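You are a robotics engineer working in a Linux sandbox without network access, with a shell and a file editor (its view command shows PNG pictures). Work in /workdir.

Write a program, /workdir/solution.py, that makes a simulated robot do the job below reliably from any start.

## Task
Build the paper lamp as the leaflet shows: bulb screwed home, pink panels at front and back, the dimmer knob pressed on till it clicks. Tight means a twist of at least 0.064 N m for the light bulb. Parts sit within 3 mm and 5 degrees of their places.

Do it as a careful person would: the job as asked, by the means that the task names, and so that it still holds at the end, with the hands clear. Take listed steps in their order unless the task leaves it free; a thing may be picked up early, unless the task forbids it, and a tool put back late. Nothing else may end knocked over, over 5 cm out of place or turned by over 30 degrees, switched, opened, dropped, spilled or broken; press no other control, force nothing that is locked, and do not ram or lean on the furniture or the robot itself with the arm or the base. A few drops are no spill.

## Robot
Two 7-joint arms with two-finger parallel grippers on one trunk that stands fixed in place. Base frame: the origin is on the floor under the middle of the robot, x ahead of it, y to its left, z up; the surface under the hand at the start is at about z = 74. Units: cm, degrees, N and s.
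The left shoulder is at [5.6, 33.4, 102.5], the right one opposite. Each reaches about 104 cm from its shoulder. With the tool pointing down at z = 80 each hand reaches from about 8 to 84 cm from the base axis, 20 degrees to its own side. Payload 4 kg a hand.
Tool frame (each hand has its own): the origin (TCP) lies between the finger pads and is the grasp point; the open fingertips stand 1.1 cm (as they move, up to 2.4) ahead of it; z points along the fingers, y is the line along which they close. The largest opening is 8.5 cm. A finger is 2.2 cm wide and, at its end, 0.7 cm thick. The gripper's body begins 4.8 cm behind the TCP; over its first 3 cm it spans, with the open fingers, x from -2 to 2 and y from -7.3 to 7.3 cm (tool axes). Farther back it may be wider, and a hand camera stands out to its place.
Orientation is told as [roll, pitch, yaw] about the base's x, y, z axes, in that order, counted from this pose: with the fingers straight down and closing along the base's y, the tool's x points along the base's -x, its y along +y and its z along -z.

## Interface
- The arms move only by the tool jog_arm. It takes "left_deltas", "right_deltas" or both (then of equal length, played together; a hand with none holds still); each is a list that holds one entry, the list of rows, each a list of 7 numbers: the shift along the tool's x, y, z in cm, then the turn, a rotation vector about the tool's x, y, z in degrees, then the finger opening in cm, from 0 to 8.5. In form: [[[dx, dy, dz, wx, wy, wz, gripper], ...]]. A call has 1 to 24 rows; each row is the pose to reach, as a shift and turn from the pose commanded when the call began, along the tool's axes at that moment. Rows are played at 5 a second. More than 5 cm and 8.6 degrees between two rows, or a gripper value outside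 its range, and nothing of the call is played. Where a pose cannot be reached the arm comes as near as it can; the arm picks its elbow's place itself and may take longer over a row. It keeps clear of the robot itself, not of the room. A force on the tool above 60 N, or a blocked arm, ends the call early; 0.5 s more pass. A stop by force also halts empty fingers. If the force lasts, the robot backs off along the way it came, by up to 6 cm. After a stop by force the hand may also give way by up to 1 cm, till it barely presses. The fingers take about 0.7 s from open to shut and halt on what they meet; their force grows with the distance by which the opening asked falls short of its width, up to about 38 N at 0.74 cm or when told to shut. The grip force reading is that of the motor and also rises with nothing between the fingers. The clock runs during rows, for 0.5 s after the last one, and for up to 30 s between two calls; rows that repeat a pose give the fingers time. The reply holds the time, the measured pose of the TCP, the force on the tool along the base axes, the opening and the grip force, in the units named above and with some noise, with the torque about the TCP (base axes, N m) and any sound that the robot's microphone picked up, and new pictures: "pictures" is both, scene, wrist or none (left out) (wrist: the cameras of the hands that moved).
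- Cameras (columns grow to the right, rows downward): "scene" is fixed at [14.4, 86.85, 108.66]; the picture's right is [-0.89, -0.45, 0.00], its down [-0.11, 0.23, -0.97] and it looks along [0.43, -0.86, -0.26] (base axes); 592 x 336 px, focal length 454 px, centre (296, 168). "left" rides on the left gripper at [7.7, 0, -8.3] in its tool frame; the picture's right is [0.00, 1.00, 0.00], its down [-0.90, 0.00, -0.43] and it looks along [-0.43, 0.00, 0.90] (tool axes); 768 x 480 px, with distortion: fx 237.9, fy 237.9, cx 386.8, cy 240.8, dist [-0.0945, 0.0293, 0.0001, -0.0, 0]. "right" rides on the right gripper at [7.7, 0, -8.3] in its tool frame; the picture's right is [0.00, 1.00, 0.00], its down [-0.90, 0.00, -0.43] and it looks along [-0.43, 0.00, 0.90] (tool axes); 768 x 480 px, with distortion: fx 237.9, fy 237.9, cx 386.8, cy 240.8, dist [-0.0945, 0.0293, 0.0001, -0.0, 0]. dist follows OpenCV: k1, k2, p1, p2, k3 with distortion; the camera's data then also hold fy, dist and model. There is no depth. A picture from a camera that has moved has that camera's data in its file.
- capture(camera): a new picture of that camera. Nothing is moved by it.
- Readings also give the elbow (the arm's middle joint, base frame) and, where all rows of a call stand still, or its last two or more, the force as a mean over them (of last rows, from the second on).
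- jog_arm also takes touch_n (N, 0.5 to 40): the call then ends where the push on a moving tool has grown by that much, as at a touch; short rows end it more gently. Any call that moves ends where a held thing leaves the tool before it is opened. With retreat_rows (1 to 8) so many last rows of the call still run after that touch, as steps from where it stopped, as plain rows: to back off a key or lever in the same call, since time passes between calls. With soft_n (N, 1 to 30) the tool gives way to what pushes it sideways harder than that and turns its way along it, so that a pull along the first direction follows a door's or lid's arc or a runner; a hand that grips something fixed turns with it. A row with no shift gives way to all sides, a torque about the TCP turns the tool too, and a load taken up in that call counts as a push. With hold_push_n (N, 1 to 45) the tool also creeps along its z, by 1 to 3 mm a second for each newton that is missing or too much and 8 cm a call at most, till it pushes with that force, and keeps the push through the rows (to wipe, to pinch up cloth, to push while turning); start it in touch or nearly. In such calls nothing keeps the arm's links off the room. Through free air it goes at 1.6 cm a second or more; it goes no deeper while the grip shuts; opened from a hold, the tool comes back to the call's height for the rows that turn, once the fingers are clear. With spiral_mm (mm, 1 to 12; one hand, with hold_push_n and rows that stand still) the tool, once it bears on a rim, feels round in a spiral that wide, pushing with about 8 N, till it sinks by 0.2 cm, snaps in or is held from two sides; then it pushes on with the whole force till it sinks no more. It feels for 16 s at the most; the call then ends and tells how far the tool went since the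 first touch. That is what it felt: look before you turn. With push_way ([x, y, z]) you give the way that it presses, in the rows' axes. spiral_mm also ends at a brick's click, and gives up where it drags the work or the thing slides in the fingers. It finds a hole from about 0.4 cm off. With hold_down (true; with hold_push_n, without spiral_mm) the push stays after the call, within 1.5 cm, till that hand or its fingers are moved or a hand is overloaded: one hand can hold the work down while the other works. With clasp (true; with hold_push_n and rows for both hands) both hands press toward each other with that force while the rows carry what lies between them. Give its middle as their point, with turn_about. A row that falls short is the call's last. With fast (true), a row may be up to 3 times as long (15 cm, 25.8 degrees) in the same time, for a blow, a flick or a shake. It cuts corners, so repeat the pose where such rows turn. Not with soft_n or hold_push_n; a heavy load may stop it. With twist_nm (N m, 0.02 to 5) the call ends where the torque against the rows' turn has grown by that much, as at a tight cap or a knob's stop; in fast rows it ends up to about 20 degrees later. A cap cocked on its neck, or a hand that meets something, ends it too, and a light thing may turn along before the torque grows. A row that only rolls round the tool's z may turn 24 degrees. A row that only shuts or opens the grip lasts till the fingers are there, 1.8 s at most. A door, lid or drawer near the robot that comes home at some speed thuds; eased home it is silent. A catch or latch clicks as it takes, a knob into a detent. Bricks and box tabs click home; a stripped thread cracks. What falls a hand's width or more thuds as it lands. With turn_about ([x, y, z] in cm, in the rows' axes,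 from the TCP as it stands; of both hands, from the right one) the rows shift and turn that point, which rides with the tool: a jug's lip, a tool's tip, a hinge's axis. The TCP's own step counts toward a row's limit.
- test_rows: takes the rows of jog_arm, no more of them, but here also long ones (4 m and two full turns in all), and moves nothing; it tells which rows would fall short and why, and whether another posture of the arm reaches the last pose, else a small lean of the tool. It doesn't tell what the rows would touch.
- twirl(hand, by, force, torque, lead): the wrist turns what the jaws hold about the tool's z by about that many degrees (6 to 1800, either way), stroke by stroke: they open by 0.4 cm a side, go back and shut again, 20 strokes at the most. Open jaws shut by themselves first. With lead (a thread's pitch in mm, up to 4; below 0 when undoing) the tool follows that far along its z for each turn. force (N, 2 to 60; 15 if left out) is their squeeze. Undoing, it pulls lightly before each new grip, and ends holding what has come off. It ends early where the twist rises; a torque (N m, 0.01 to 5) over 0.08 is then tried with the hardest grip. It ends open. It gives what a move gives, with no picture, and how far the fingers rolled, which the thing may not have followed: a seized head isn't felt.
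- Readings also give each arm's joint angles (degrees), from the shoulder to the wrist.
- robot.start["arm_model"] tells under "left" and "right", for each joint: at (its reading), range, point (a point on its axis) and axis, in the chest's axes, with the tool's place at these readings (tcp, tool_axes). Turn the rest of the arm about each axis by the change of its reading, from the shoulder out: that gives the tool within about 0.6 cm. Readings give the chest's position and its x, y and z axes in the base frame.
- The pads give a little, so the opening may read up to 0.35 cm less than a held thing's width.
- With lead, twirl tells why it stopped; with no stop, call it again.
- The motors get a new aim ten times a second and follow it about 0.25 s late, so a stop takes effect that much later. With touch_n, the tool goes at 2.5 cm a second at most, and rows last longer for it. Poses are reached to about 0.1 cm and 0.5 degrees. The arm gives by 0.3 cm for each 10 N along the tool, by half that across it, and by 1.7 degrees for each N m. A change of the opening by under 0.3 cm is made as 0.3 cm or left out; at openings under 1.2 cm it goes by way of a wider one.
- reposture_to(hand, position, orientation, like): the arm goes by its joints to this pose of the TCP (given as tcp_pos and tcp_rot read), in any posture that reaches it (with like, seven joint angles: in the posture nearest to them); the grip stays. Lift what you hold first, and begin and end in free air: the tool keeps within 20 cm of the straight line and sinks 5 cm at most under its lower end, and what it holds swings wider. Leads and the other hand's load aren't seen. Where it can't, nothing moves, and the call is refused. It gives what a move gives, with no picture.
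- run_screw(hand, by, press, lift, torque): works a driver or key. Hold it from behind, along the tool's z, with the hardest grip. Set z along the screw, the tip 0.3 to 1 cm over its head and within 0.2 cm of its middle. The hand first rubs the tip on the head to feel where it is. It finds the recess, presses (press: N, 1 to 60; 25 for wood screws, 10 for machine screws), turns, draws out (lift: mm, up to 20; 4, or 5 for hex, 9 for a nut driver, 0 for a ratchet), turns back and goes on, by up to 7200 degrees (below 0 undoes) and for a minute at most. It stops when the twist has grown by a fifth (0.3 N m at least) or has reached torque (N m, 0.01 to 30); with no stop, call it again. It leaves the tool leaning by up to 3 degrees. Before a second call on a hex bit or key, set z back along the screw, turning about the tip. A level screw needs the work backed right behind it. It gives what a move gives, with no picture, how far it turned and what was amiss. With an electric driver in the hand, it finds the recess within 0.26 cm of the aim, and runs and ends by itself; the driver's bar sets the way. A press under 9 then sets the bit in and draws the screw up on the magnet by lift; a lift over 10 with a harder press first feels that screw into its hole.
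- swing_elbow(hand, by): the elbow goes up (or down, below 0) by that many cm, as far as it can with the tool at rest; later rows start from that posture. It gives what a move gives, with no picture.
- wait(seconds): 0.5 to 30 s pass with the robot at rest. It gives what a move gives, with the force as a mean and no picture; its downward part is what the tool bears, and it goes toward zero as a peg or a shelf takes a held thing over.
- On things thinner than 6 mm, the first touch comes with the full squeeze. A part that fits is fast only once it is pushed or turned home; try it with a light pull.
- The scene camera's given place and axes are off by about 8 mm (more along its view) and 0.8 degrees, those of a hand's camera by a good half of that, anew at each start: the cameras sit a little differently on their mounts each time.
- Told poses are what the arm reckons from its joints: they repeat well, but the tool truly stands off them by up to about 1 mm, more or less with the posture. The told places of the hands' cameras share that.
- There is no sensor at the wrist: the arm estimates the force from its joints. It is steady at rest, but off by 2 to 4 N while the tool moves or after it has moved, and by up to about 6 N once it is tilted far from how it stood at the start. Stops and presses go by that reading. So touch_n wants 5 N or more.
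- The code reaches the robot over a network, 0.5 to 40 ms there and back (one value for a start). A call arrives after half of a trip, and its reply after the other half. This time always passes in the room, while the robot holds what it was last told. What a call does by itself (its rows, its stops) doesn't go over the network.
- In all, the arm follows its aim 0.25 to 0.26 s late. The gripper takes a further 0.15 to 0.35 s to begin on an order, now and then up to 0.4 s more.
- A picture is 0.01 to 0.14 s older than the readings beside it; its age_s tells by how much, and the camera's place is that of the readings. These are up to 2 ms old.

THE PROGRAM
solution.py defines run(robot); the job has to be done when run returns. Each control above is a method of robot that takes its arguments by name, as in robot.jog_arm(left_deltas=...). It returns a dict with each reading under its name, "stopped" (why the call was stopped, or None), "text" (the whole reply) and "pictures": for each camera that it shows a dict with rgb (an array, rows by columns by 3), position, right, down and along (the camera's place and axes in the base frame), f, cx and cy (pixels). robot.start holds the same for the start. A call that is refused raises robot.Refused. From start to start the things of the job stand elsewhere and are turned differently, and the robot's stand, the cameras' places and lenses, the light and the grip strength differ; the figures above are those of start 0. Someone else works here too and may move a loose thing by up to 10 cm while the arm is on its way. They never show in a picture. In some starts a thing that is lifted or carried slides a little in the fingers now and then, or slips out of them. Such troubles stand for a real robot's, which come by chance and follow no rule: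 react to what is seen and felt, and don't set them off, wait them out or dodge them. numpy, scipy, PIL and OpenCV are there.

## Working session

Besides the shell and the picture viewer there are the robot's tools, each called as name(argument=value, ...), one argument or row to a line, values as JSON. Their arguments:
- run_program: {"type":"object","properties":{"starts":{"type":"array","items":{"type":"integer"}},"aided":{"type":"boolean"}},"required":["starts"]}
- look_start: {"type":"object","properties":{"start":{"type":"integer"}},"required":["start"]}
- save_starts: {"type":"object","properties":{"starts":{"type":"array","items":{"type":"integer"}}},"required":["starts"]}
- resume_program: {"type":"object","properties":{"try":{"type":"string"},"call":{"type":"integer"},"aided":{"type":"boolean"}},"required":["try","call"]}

Start 0 reads:
time_s: 0.0
left_tcp_pos: [45.23, 30.1, 107.39]
left_tcp_rot: [-0.2, 0.0, 0.1]
left_force: [0.0, 0.0, 0.0]
left_wrist_torque: [0.0, 0.0, 0.0]
left_opening: 8.53
left_grip_force: 0.0
left_joint angles: [-45.8, 39.5, -93.6, 86.9, 39.4, 94.6, 134.9]
left_elbow: [23.41, 52.7, 135.41]
right_tcp_pos: [44.87, -9.97, 107.53]
right_tcp_rot: [0.0, 0.0, 0.0]
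right_force: [0.0, 0.0, 0.0]
right_wrist_torque: [0.0, 0.0, 0.0]
right_opening: 8.53
right_grip_force: 0.0
right_joint angles: [15.4, 21.1, -22.8, 76.7, 8.1, 83.8, 142.3]
right_elbow: [20.61, -29.59, 141.79]
chest position: [-0.02, -0.01, 102.48]
chest axes: [[1.0, -0.0004, 0.0], [0.0004, 1.0, 0.0], [0.0, 0.0, 1.0]]
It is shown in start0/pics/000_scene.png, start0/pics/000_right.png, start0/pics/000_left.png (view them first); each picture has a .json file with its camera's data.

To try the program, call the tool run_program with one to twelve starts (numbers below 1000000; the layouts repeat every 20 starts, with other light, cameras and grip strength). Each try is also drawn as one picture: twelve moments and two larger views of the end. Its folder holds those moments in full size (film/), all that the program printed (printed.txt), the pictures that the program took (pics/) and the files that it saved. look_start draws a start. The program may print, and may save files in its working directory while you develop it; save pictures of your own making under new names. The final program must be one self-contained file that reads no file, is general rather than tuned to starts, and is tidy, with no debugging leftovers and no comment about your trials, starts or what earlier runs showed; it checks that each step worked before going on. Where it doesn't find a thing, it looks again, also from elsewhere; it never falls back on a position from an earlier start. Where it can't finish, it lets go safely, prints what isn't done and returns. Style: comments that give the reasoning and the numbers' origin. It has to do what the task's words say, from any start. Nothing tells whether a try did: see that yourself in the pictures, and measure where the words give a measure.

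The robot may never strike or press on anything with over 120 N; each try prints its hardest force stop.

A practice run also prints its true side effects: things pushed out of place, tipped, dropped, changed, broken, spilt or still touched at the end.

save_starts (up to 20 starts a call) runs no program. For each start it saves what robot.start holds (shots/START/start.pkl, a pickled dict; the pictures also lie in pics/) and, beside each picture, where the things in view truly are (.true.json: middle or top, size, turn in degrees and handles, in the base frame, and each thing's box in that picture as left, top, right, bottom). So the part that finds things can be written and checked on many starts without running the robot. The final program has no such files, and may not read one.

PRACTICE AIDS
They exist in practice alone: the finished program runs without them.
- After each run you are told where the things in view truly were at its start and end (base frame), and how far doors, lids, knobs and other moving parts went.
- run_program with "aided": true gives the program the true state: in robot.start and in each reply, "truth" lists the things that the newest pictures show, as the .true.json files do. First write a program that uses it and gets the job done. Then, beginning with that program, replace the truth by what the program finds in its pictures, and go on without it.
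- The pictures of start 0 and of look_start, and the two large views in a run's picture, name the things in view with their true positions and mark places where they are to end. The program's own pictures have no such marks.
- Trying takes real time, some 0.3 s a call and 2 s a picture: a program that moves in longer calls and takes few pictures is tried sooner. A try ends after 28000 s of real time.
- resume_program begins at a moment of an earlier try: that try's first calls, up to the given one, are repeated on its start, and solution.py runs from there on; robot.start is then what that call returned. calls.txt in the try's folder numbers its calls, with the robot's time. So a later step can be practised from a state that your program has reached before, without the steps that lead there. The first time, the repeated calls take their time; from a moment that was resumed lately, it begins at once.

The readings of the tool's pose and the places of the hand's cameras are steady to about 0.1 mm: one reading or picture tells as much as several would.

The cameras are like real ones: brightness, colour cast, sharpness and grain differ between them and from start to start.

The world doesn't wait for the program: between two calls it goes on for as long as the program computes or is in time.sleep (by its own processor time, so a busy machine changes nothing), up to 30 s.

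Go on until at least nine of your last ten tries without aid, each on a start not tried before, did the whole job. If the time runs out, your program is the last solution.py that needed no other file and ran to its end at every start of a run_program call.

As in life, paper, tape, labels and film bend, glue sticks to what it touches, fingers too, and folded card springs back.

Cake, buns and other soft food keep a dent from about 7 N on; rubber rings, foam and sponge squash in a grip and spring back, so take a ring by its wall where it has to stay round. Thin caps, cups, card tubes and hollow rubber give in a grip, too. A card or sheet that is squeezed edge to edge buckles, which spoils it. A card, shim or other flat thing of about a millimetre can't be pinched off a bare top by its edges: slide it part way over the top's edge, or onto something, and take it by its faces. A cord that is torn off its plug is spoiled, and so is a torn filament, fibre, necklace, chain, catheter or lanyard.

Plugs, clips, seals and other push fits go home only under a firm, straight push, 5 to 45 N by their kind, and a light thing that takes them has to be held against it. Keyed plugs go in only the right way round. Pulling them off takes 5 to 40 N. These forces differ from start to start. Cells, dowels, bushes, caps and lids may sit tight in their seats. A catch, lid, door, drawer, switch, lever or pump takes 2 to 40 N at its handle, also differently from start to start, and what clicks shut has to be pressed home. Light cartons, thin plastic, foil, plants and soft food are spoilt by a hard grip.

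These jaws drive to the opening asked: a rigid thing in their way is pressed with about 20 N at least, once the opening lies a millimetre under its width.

```bash
cd /workdir; ls -laR . | head -50; cat start0/pics/*.json; nproc; free -g; python3 -c "import cv2, numpy, scipy; print(cv2.__version__, numpy.__version__, scipy.__version__)"
```

```text
.:
total 16
drwxr-xr-x  4 agent agent 4096 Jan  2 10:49 .
drwxr-xr-x 22 root  root  4096 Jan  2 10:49 ..
drwxr-xr-x  2 agent agent 4096 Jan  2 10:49 pics
drwxr-xr-x  3 agent agent 4096 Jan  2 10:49 start0

./pics:
total 8
drwxr-xr-x 2 agent agent 4096 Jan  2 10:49 .
drwxr-xr-x 4 agent agent 4096 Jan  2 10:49 ..

./start0:
total 12
drwxr-xr-x 3 agent agent 4096 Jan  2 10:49 .
drwxr-xr-x 4 agent agent 4096 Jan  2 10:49 ..
drwxr-xr-x 2 agent agent 4096 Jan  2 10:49 pics

./start0/pics:
total 1256
drwxr-xr-x 2 agent agent   4096 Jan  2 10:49 .
drwxr-xr-x 3 agent agent   4096 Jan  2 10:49 ..
-rw-r--r-- 1 agent agent    271 Jan  1  1970 000_left.json
-rw-r--r-- 1 agent agent 451967 Jan  1  1970 000_left.png
-rw-r--r-- 1 agent agent    271 Jan  1  1970 000_right.json
-rw-r--r-- 1 agent agent 495901 Jan  1  1970 000_right.png
-rw-r--r-- 1 agent agent    195 Jan  1  1970 000_scene.json
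-rw-r--r-- 1 agent agent 310568 Jan  1  1970 000_scene.png
{"position": [37.36, 30.17, 115.71], "right": [-0.0021, 1.0, -0.0028], "down": [0.9029, 0.0032, 0.4299], "along": [0.4299, -0.0017, -0.9029], "f": 237.9, "cx": 386.8, "cy": 240.8, "fy": 237.9, "dist": [-0.0945, 0.0293, 0.0001, -0.0, 0], "model": "radial", "age_s": 0.109}{"position": [37.17, -10.15, 115.66], "right": [0.0002, 1.0, -0.0004], "down": [0.9026, 0.0001, 0.4306], "along": [0.4306, -0.0004, -0.9026], "f": 237.9, "cx": 386.8, "cy": 240.8, "fy": 237.9, "dist": [-0.0945, 0.0293, 0.0001, -0.0, 0], "model": "radial", "age_s": 0.104}{"position": [14.4, 86.85, 108.66], "right": [-0.8933, -0.4495, 0.0], "down": [-0.1147, 0.228, -0.9669], "along": [0.4346, -0.8637, -0.2553], "f": 454.2, "cx": 296.0, "cy": 168.0, "age_s": 0.095}2
               total        used        free      shared  buff/cache   available
Mem:               3           0           3           0           0           3
Swap:              0           0           0
4.12.0 2.3.5 1.16.1
```

View /workdir/start0/pics/000_scene.png

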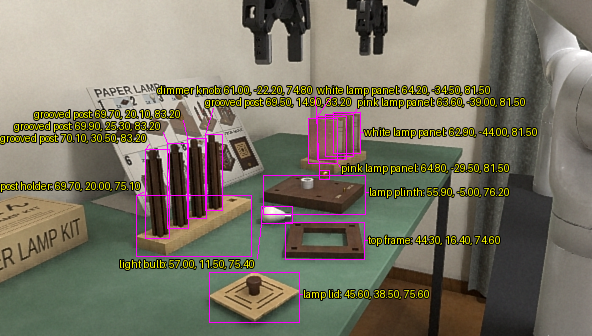

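View /workdir/start0/pics/000_right.png

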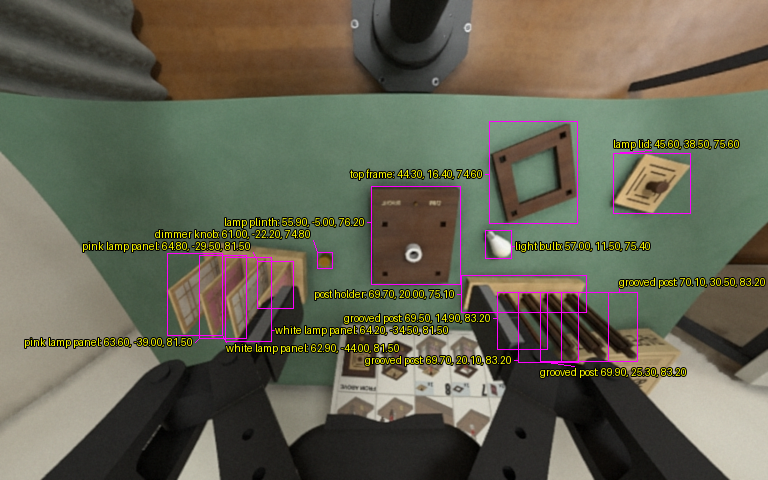

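View /workdir/start0/pics/000_left.png

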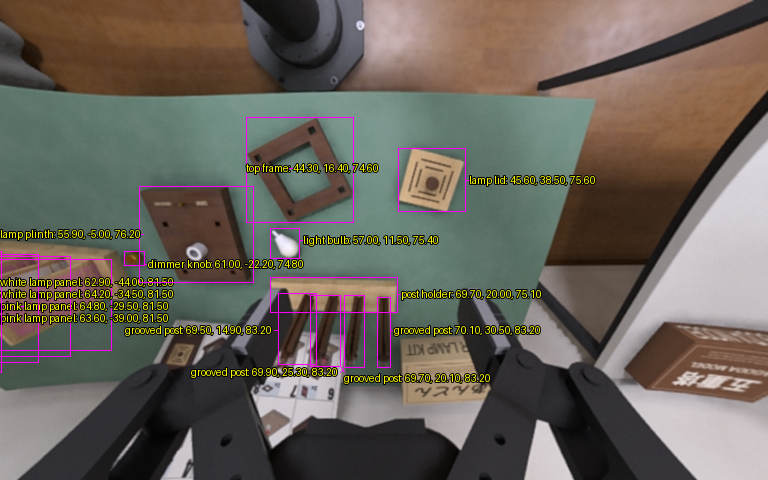

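save_starts(
  starts=[0,1,2,3,4,5,6,7,8,9,10,11,12,13,14,15,16,17,18,19],
)

```text
shots/0: start.pkl, pics/000_scene.true.json, pics/000_right.true.json, pics/000_left.true.json
shots/1: start.pkl, pics/000_scene.true.json, pics/000_right.true.json, pics/000_left.true.json
shots/2: start.pkl, pics/000_scene.true.json, pics/000_right.true.json, pics/000_left.true.json
shots/3: start.pkl, pics/000_scene.true.json, pics/000_right.true.json, pics/000_left.true.json
shots/4: start.pkl, pics/000_scene.true.json, pics/000_right.true.json, pics/000_left.true.json
shots/5: start.pkl, pics/000_scene.true.json, pics/000_right.true.json, pics/000_left.true.json
shots/6: start.pkl, pics/000_scene.true.json, pics/000_right.true.json, pics/000_left.true.json
shots/7: start.pkl, pics/000_scene.true.json, pics/000_right.true.json, pics/000_left.true.json
shots/8: start.pkl, pics/000_scene.true.json, pics/000_right.true.json, pics/000_left.true.json
shots/9: start.pkl, pics/000_scene.true.json, pics/000_right.true.json, pics/000_left.true.json
shots/10: start.pkl, pics/000_scene.true.json, pics/000_right.true.json, pics/000_left.true.json
shots/11: start.pkl, pics/000_scene.true.json, pics/000_right.true.json, pics/000_left.true.json
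shots/12: start.pkl, pics/000_scene.true.json, pics/000_right.true.json, pics/000_left.true.json
shots/13: start.pkl, pics/000_scene.true.json, pics/000_right.true.json, pics/000_left.true.json
shots/14: start.pkl, pics/000_scene.true.json, pics/000_right.true.json, pics/000_left.true.json
shots/15: start.pkl, pics/000_scene.true.json, pics/000_right.true.json, pics/000_left.true.json
shots/16: start.pkl, pics/000_scene.true.json, pics/000_right.true.json, pics/000_left.true.json
shots/17: start.pkl, pics/000_scene.true.json, pics/000_right.true.json, pics/000_left.true.json
shots/18: start.pkl, pics/000_scene.true.json, pics/000_right.true.json, pics/000_left.true.json
shots/19: start.pkl, pics/000_scene.true.json, pics/000_right.true.json, pics/000_left.true.json
```

```bash
cd /workdir; ls -la shots/0 shots/0/pics; cat shots/0/pics/000_right.true.json; python3 -c "
import pickle, numpy as np
d=pickle.load(open('shots/0/start.pkl','rb'))
for k,v in d.items():
    if k=='pictures':
        for c,p in v.items(): print(c,{a:(b if a!='rgb' else b.shape) for a,b in p.items()})
    else: print(k,':',v)
"
```

```text
shots/0:
total 2760
drwxr-xr-x  3 agent agent    4096 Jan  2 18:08 .
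drwxr-xr-x 22 agent agent    4096 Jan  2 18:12 ..
drwxr-xr-x  2 agent agent    4096 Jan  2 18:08 pics
-rw-r--r--  1 agent agent 2813396 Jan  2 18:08 start.pkl

shots/0/pics:
total 1256
drwxr-xr-x 2 agent agent   4096 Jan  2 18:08 .
drwxr-xr-x 3 agent agent   4096 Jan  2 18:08 ..
-rw-r--r-- 1 agent agent    271 Jan  1  1970 000_left.json
-rw-r--r-- 1 agent agent 446490 Jan  1  1970 000_left.png
-rw-r--r-- 1 agent agent   2327 Jan  1  1970 000_left.true.json
-rw-r--r-- 1 agent agent    271 Jan  1  1970 000_right.json
-rw-r--r-- 1 agent agent 496224 Jan  1  1970 000_right.png
-rw-r--r-- 1 agent agent   2328 Jan  1  1970 000_right.true.json
-rw-r--r-- 1 agent agent    195 Jan  1  1970 000_scene.json
-rw-r--r-- 1 agent agent 301569 Jan  1  1970 000_scene.png
-rw-r--r-- 1 agent agent   2328 Jan  1  1970 000_scene.true.json
{"time_s": 0.0, "things": [{"name": "grooved post", "centre": [70.1, 30.5, 83.2], "size": [2.0, 2.0, 17.2], "yaw": -92.0, "tilt": 0, "foot_top_z": [74.6, 91.8], "box": [561, 292, 637, 361]}, {"name": "grooved post", "centre": [69.9, 25.3, 83.2], "size": [2.0, 2.0, 17.2], "yaw": -92.0, "tilt": 0, "foot_top_z": [74.6, 91.8], "box": [540, 292, 608, 361]}, {"name": "grooved post", "centre": [69.7, 20.1, 83.2], "size": [2.0, 2.0, 17.2], "yaw": -92.0, "tilt": 0, "foot_top_z": [74.6, 91.8], "box": [518, 292, 578, 362]}, {"name": "grooved post", "centre": [69.5, 14.9, 83.2], "size": [2.0, 2.0, 17.2], "yaw": -92.0, "tilt": 0, "foot_top_z": [74.6, 91.8], "box": [497, 292, 547, 349]}, {"name": "pink lamp panel", "centre": [64.8, -29.5, 81.5], "size": [9.3, 0.4, 13.9], "yaw": -7.0, "tilt": 2, "foot_top_z": [74.6, 88.5], "box": [257, 261, 293, 308]}, {"name": "white lamp panel", "centre": [64.2, -34.5, 81.5], "size": [9.3, 0.4, 13.9], "yaw": -7.0, "tilt": 2, "foot_top_z":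 [74.6, 88.5], "box": [225, 257, 271, 341]}, {"name": "pink lamp panel", "centre": [63.6, -39.0, 81.5], "size": [9.3, 0.4, 13.9], "yaw": -7.0, "tilt": 2, "foot_top_z": [74.6, 88.5], "box": [199, 255, 246, 338]}, {"name": "white lamp panel", "centre": [62.9, -44.0, 81.5], "size": [9.3, 0.4, 13.9], "yaw": -7.0, "tilt": 2, "foot_top_z": [74.6, 88.5], "box": [167, 253, 222, 335]}, {"name": "top frame", "centre": [44.3, 16.4, 74.6], "size": [13.2, 13.2, 1.2], "yaw": 113.0, "tilt": 0, "foot_top_z": [74.0, 75.2], "box": [489, 121, 577, 223]}, {"name": "lamp lid", "centre": [45.6, 38.5, 75.6], "size": [9.0, 9.0, 3.3], "yaw": -13.0, "tilt": 0, "foot_top_z": [74.0, 77.3], "box": [613, 153, 690, 213]}, {"name": "light bulb", "centre": [57.0, 11.5, 75.4], "size": [3.5, 3.5, 6.4], "yaw": -174.0, "tilt": 78, "foot_top_z": [72.8, 78.0], "box": [485, 230, 511, 258]}, {"name": "dimmer knob", "centre": [61.0, -22.2, 74.8], "size": [2.6, 2.6, 1.7], "yaw": -132.0, "tilt": 0, "foot_top_z": [74.0, 75.7], "box": [317, 252, 332, 268]}, {"name": "lamp plinth", "centre": [55.9, -5.0, 76.2], "size": [15.0, 19.0, 4.4], "yaw": -90.0, "tilt": 0, "foot_top_z": [74.0, 78.4], "box": [371, 186, 460, 284]}, {"name": "post holder", "centre": [69.7, 20.0, 75.1], "size": [26.0, 7.0, 2.2], "yaw": -92.0, "tilt": 0, "foot_top_z": [74.0, 76.2], "box": [461, 275, 586, 312]}]}stopped : None
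text : time_s: 0.0
left_tcp_pos: [45.23, 30.1, 107.39]
left_tcp_rot: [-0.2, 0.0, 0.1]
left_force: [0.0, 0.0, 0.0]
left_wrist_torque: [0.0, 0.0, 0.0]
left_opening: 8.53
left_grip_force: 0.0
left_joint angles: [-45.8, 39.5, -93.6, 86.9, 39.4, 94.6, 134.9]
left_elbow: [23.41, 52.7, 135.41]
right_tcp_pos: [44.87, -9.97, 107.53]
right_tcp_rot: [0.0, 0.0, 0.0]
right_force: [0.0, 0.0, 0.0]
right_wrist_torque: [0.0, 0.0, 0.0]
right_opening: 8.53
right_grip_force: 0.0
right_joint angles: [15.4, 21.1, -22.8, 76.7, 8.1, 83.8, 142.3]
right_elbow: [20.61, -29.59, 141.79]
chest position: [-0.02, -0.01, 102.48]
chest axes: [[1.0, -0.0004, 0.0], [0.0004, 1.0, 0.0], [0.0, 0.0, 1.0]]
time_s : 0.0
left_tcp_pos : [45.23, 30.1, 107.39]
left_tcp_rot : [-0.2, 0.0, 0.1]
left_force : [0.0, 0.0, 0.0]
left_wrist_torque : [0.0, 0.0, 0.0]
left_opening : 8.53
left_grip_force : 0.0
left_joint angles : [-45.8, 39.5, -93.6, 86.9, 39.4, 94.6, 134.9]
left_elbow : [23.41, 52.7, 135.41]
right_tcp_pos : [44.87, -9.97, 107.53]
right_tcp_rot : [0.0, 0.0, 0.0]
right_force : [0.0, 0.0, 0.0]
right_wrist_torque : [0.0, 0.0, 0.0]
right_opening : 8.53
right_grip_force : 0.0
right_joint angles : [15.4, 21.1, -22.8, 76.7, 8.1, 83.8, 142.3]
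right_elbow : [20.61, -29.59, 141.79]
chest position : [-0.02, -0.01, 102.48]
chest axes : [[1.0, -0.0004, 0.0], [0.0004, 1.0, 0.0], [0.0, 0.0, 1.0]]
scene {'position': array([ 14.4 ,  86.85, 108.66]), 'right': array([-0.8933, -0.4495,  0.    ]), 'down': array([-0.1147,  0.228 , -0.9669]), 'along': array([ 0.4346, -0.8637, -0.2553]), 'f': 454.2, 'cx': 296.0, 'cy': 168.0, 'age_s': 0.095, 'rgb': (336, 592, 3)}
right {'position': array([ 37.17, -10.15, 115.66]), 'right': array([ 2.e-04,  1.e+00, -4.e-04]), 'down': array([9.026e-01, 1.000e-04, 4.306e-01]), 'along': array([ 4.306e-01, -4.000e-04, -9.026e-01]), 'f': 237.9, 'cx': 386.8, 'cy': 240.8, 'fy': 237.9, 'dist': array([-0.0945,  0.0293,  0.0001, -0.    ,  0.    ]), 'model': 'radial', 'age_s': 0.104, 'rgb': (480, 768, 3)}
left {'position': array([ 37.36,  30.17, 115.71]), 'right': array([-0.0021,  1.    , -0.0028]), 'down': array([0.9029, 0.0032, 0.4299]), 'along': array([ 0.4299, -0.0017, -0.9029]), 'f': 237.9, 'cx': 386.8, 'cy': 240.8, 'fy': 237.9, 'dist': array([-0.0945,  0.0293,  0.0001, -0.    ,  0.    ]), 'model': 'radial', 'age_s': 0.109, 'rgb': (480, 768, 3)}
arm_model : {'left': {'at': [-45.84, 39.47, -93.56, 86.87, 39.42, 94.58, 134.94], 'range': [[-175.0, 175.0], [-126.0, 126.0], [-175.0, 175.0], [2.0, 145.0], [-175.0, 175.0], [-117.0, 117.0], [-175.0, 175.0]], 'point': [[6.0, 33.0, -12.84], [5.61, 33.37, 0.0], [14.48, 43.41, 16.24], [23.42, 52.68, 32.88], [37.76, 37.69, 34.99], [45.23, 30.22, 35.85], [45.21, 30.17, 19.11]], 'axis': [[0.0, 0.0, -1.0], [-0.7174, 0.6967, 0.0], [0.4429, 0.456, 0.7719], [0.5813, 0.5095, -0.6345], [0.7058, -0.7037, 0.0815], [0.7062, 0.708, -0.002], [-0.0002, -0.0026, -1.0]], 'slides': [False, False, False, False, False, False, False], 'tcp': [45.21, 30.13, 4.9], 'tool_axes': [[-1.0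, -0.0023, 0.0002], [-0.0023, 1.0, -0.0026], [-0.0002, -0.0026, -1.0]]}, 'right': {'at': [15.36, 21.14, -22.85, 76.7, 8.11, 83.76, 142.29], 'range': [[-175.0, 175.0], [-126.0, 126.0], [-175.0, 175.0], [2.0, 145.0], [-175.0, 175.0], [-117.0, 117.0], [-175.0, 175.0]], 'point': [[6.0, -33.0, -12.84], [6.14, -33.52, 0.0], [13.63, -32.12, 19.62], [20.56, -29.61, 39.33], [36.58, -16.44, 37.16], [44.9, -9.98, 36.0], [44.89, -9.97, 19.26]], 'axis': [[0.0, 0.0, 1.0], [-0.2648, 0.9643, 0.0], [-0.3477, -0.0955, -0.9327], [-0.5932, 0.7928, 0.14], [-0.7866, -0.6078, 0.1088], [-0.6115, 0.7913, -0.0002], [0.0, 0.0003, 1.0]], 'slides': [False, False, False, False, False, False, False], 'tcp': [44.89, -9.98, 5.05], 'tool_axes': [[-1.0, 0.0002, 0.0], [0.0002, 1.0, -0.0003], [0.0, -0.0003, -1.0]]}}
```

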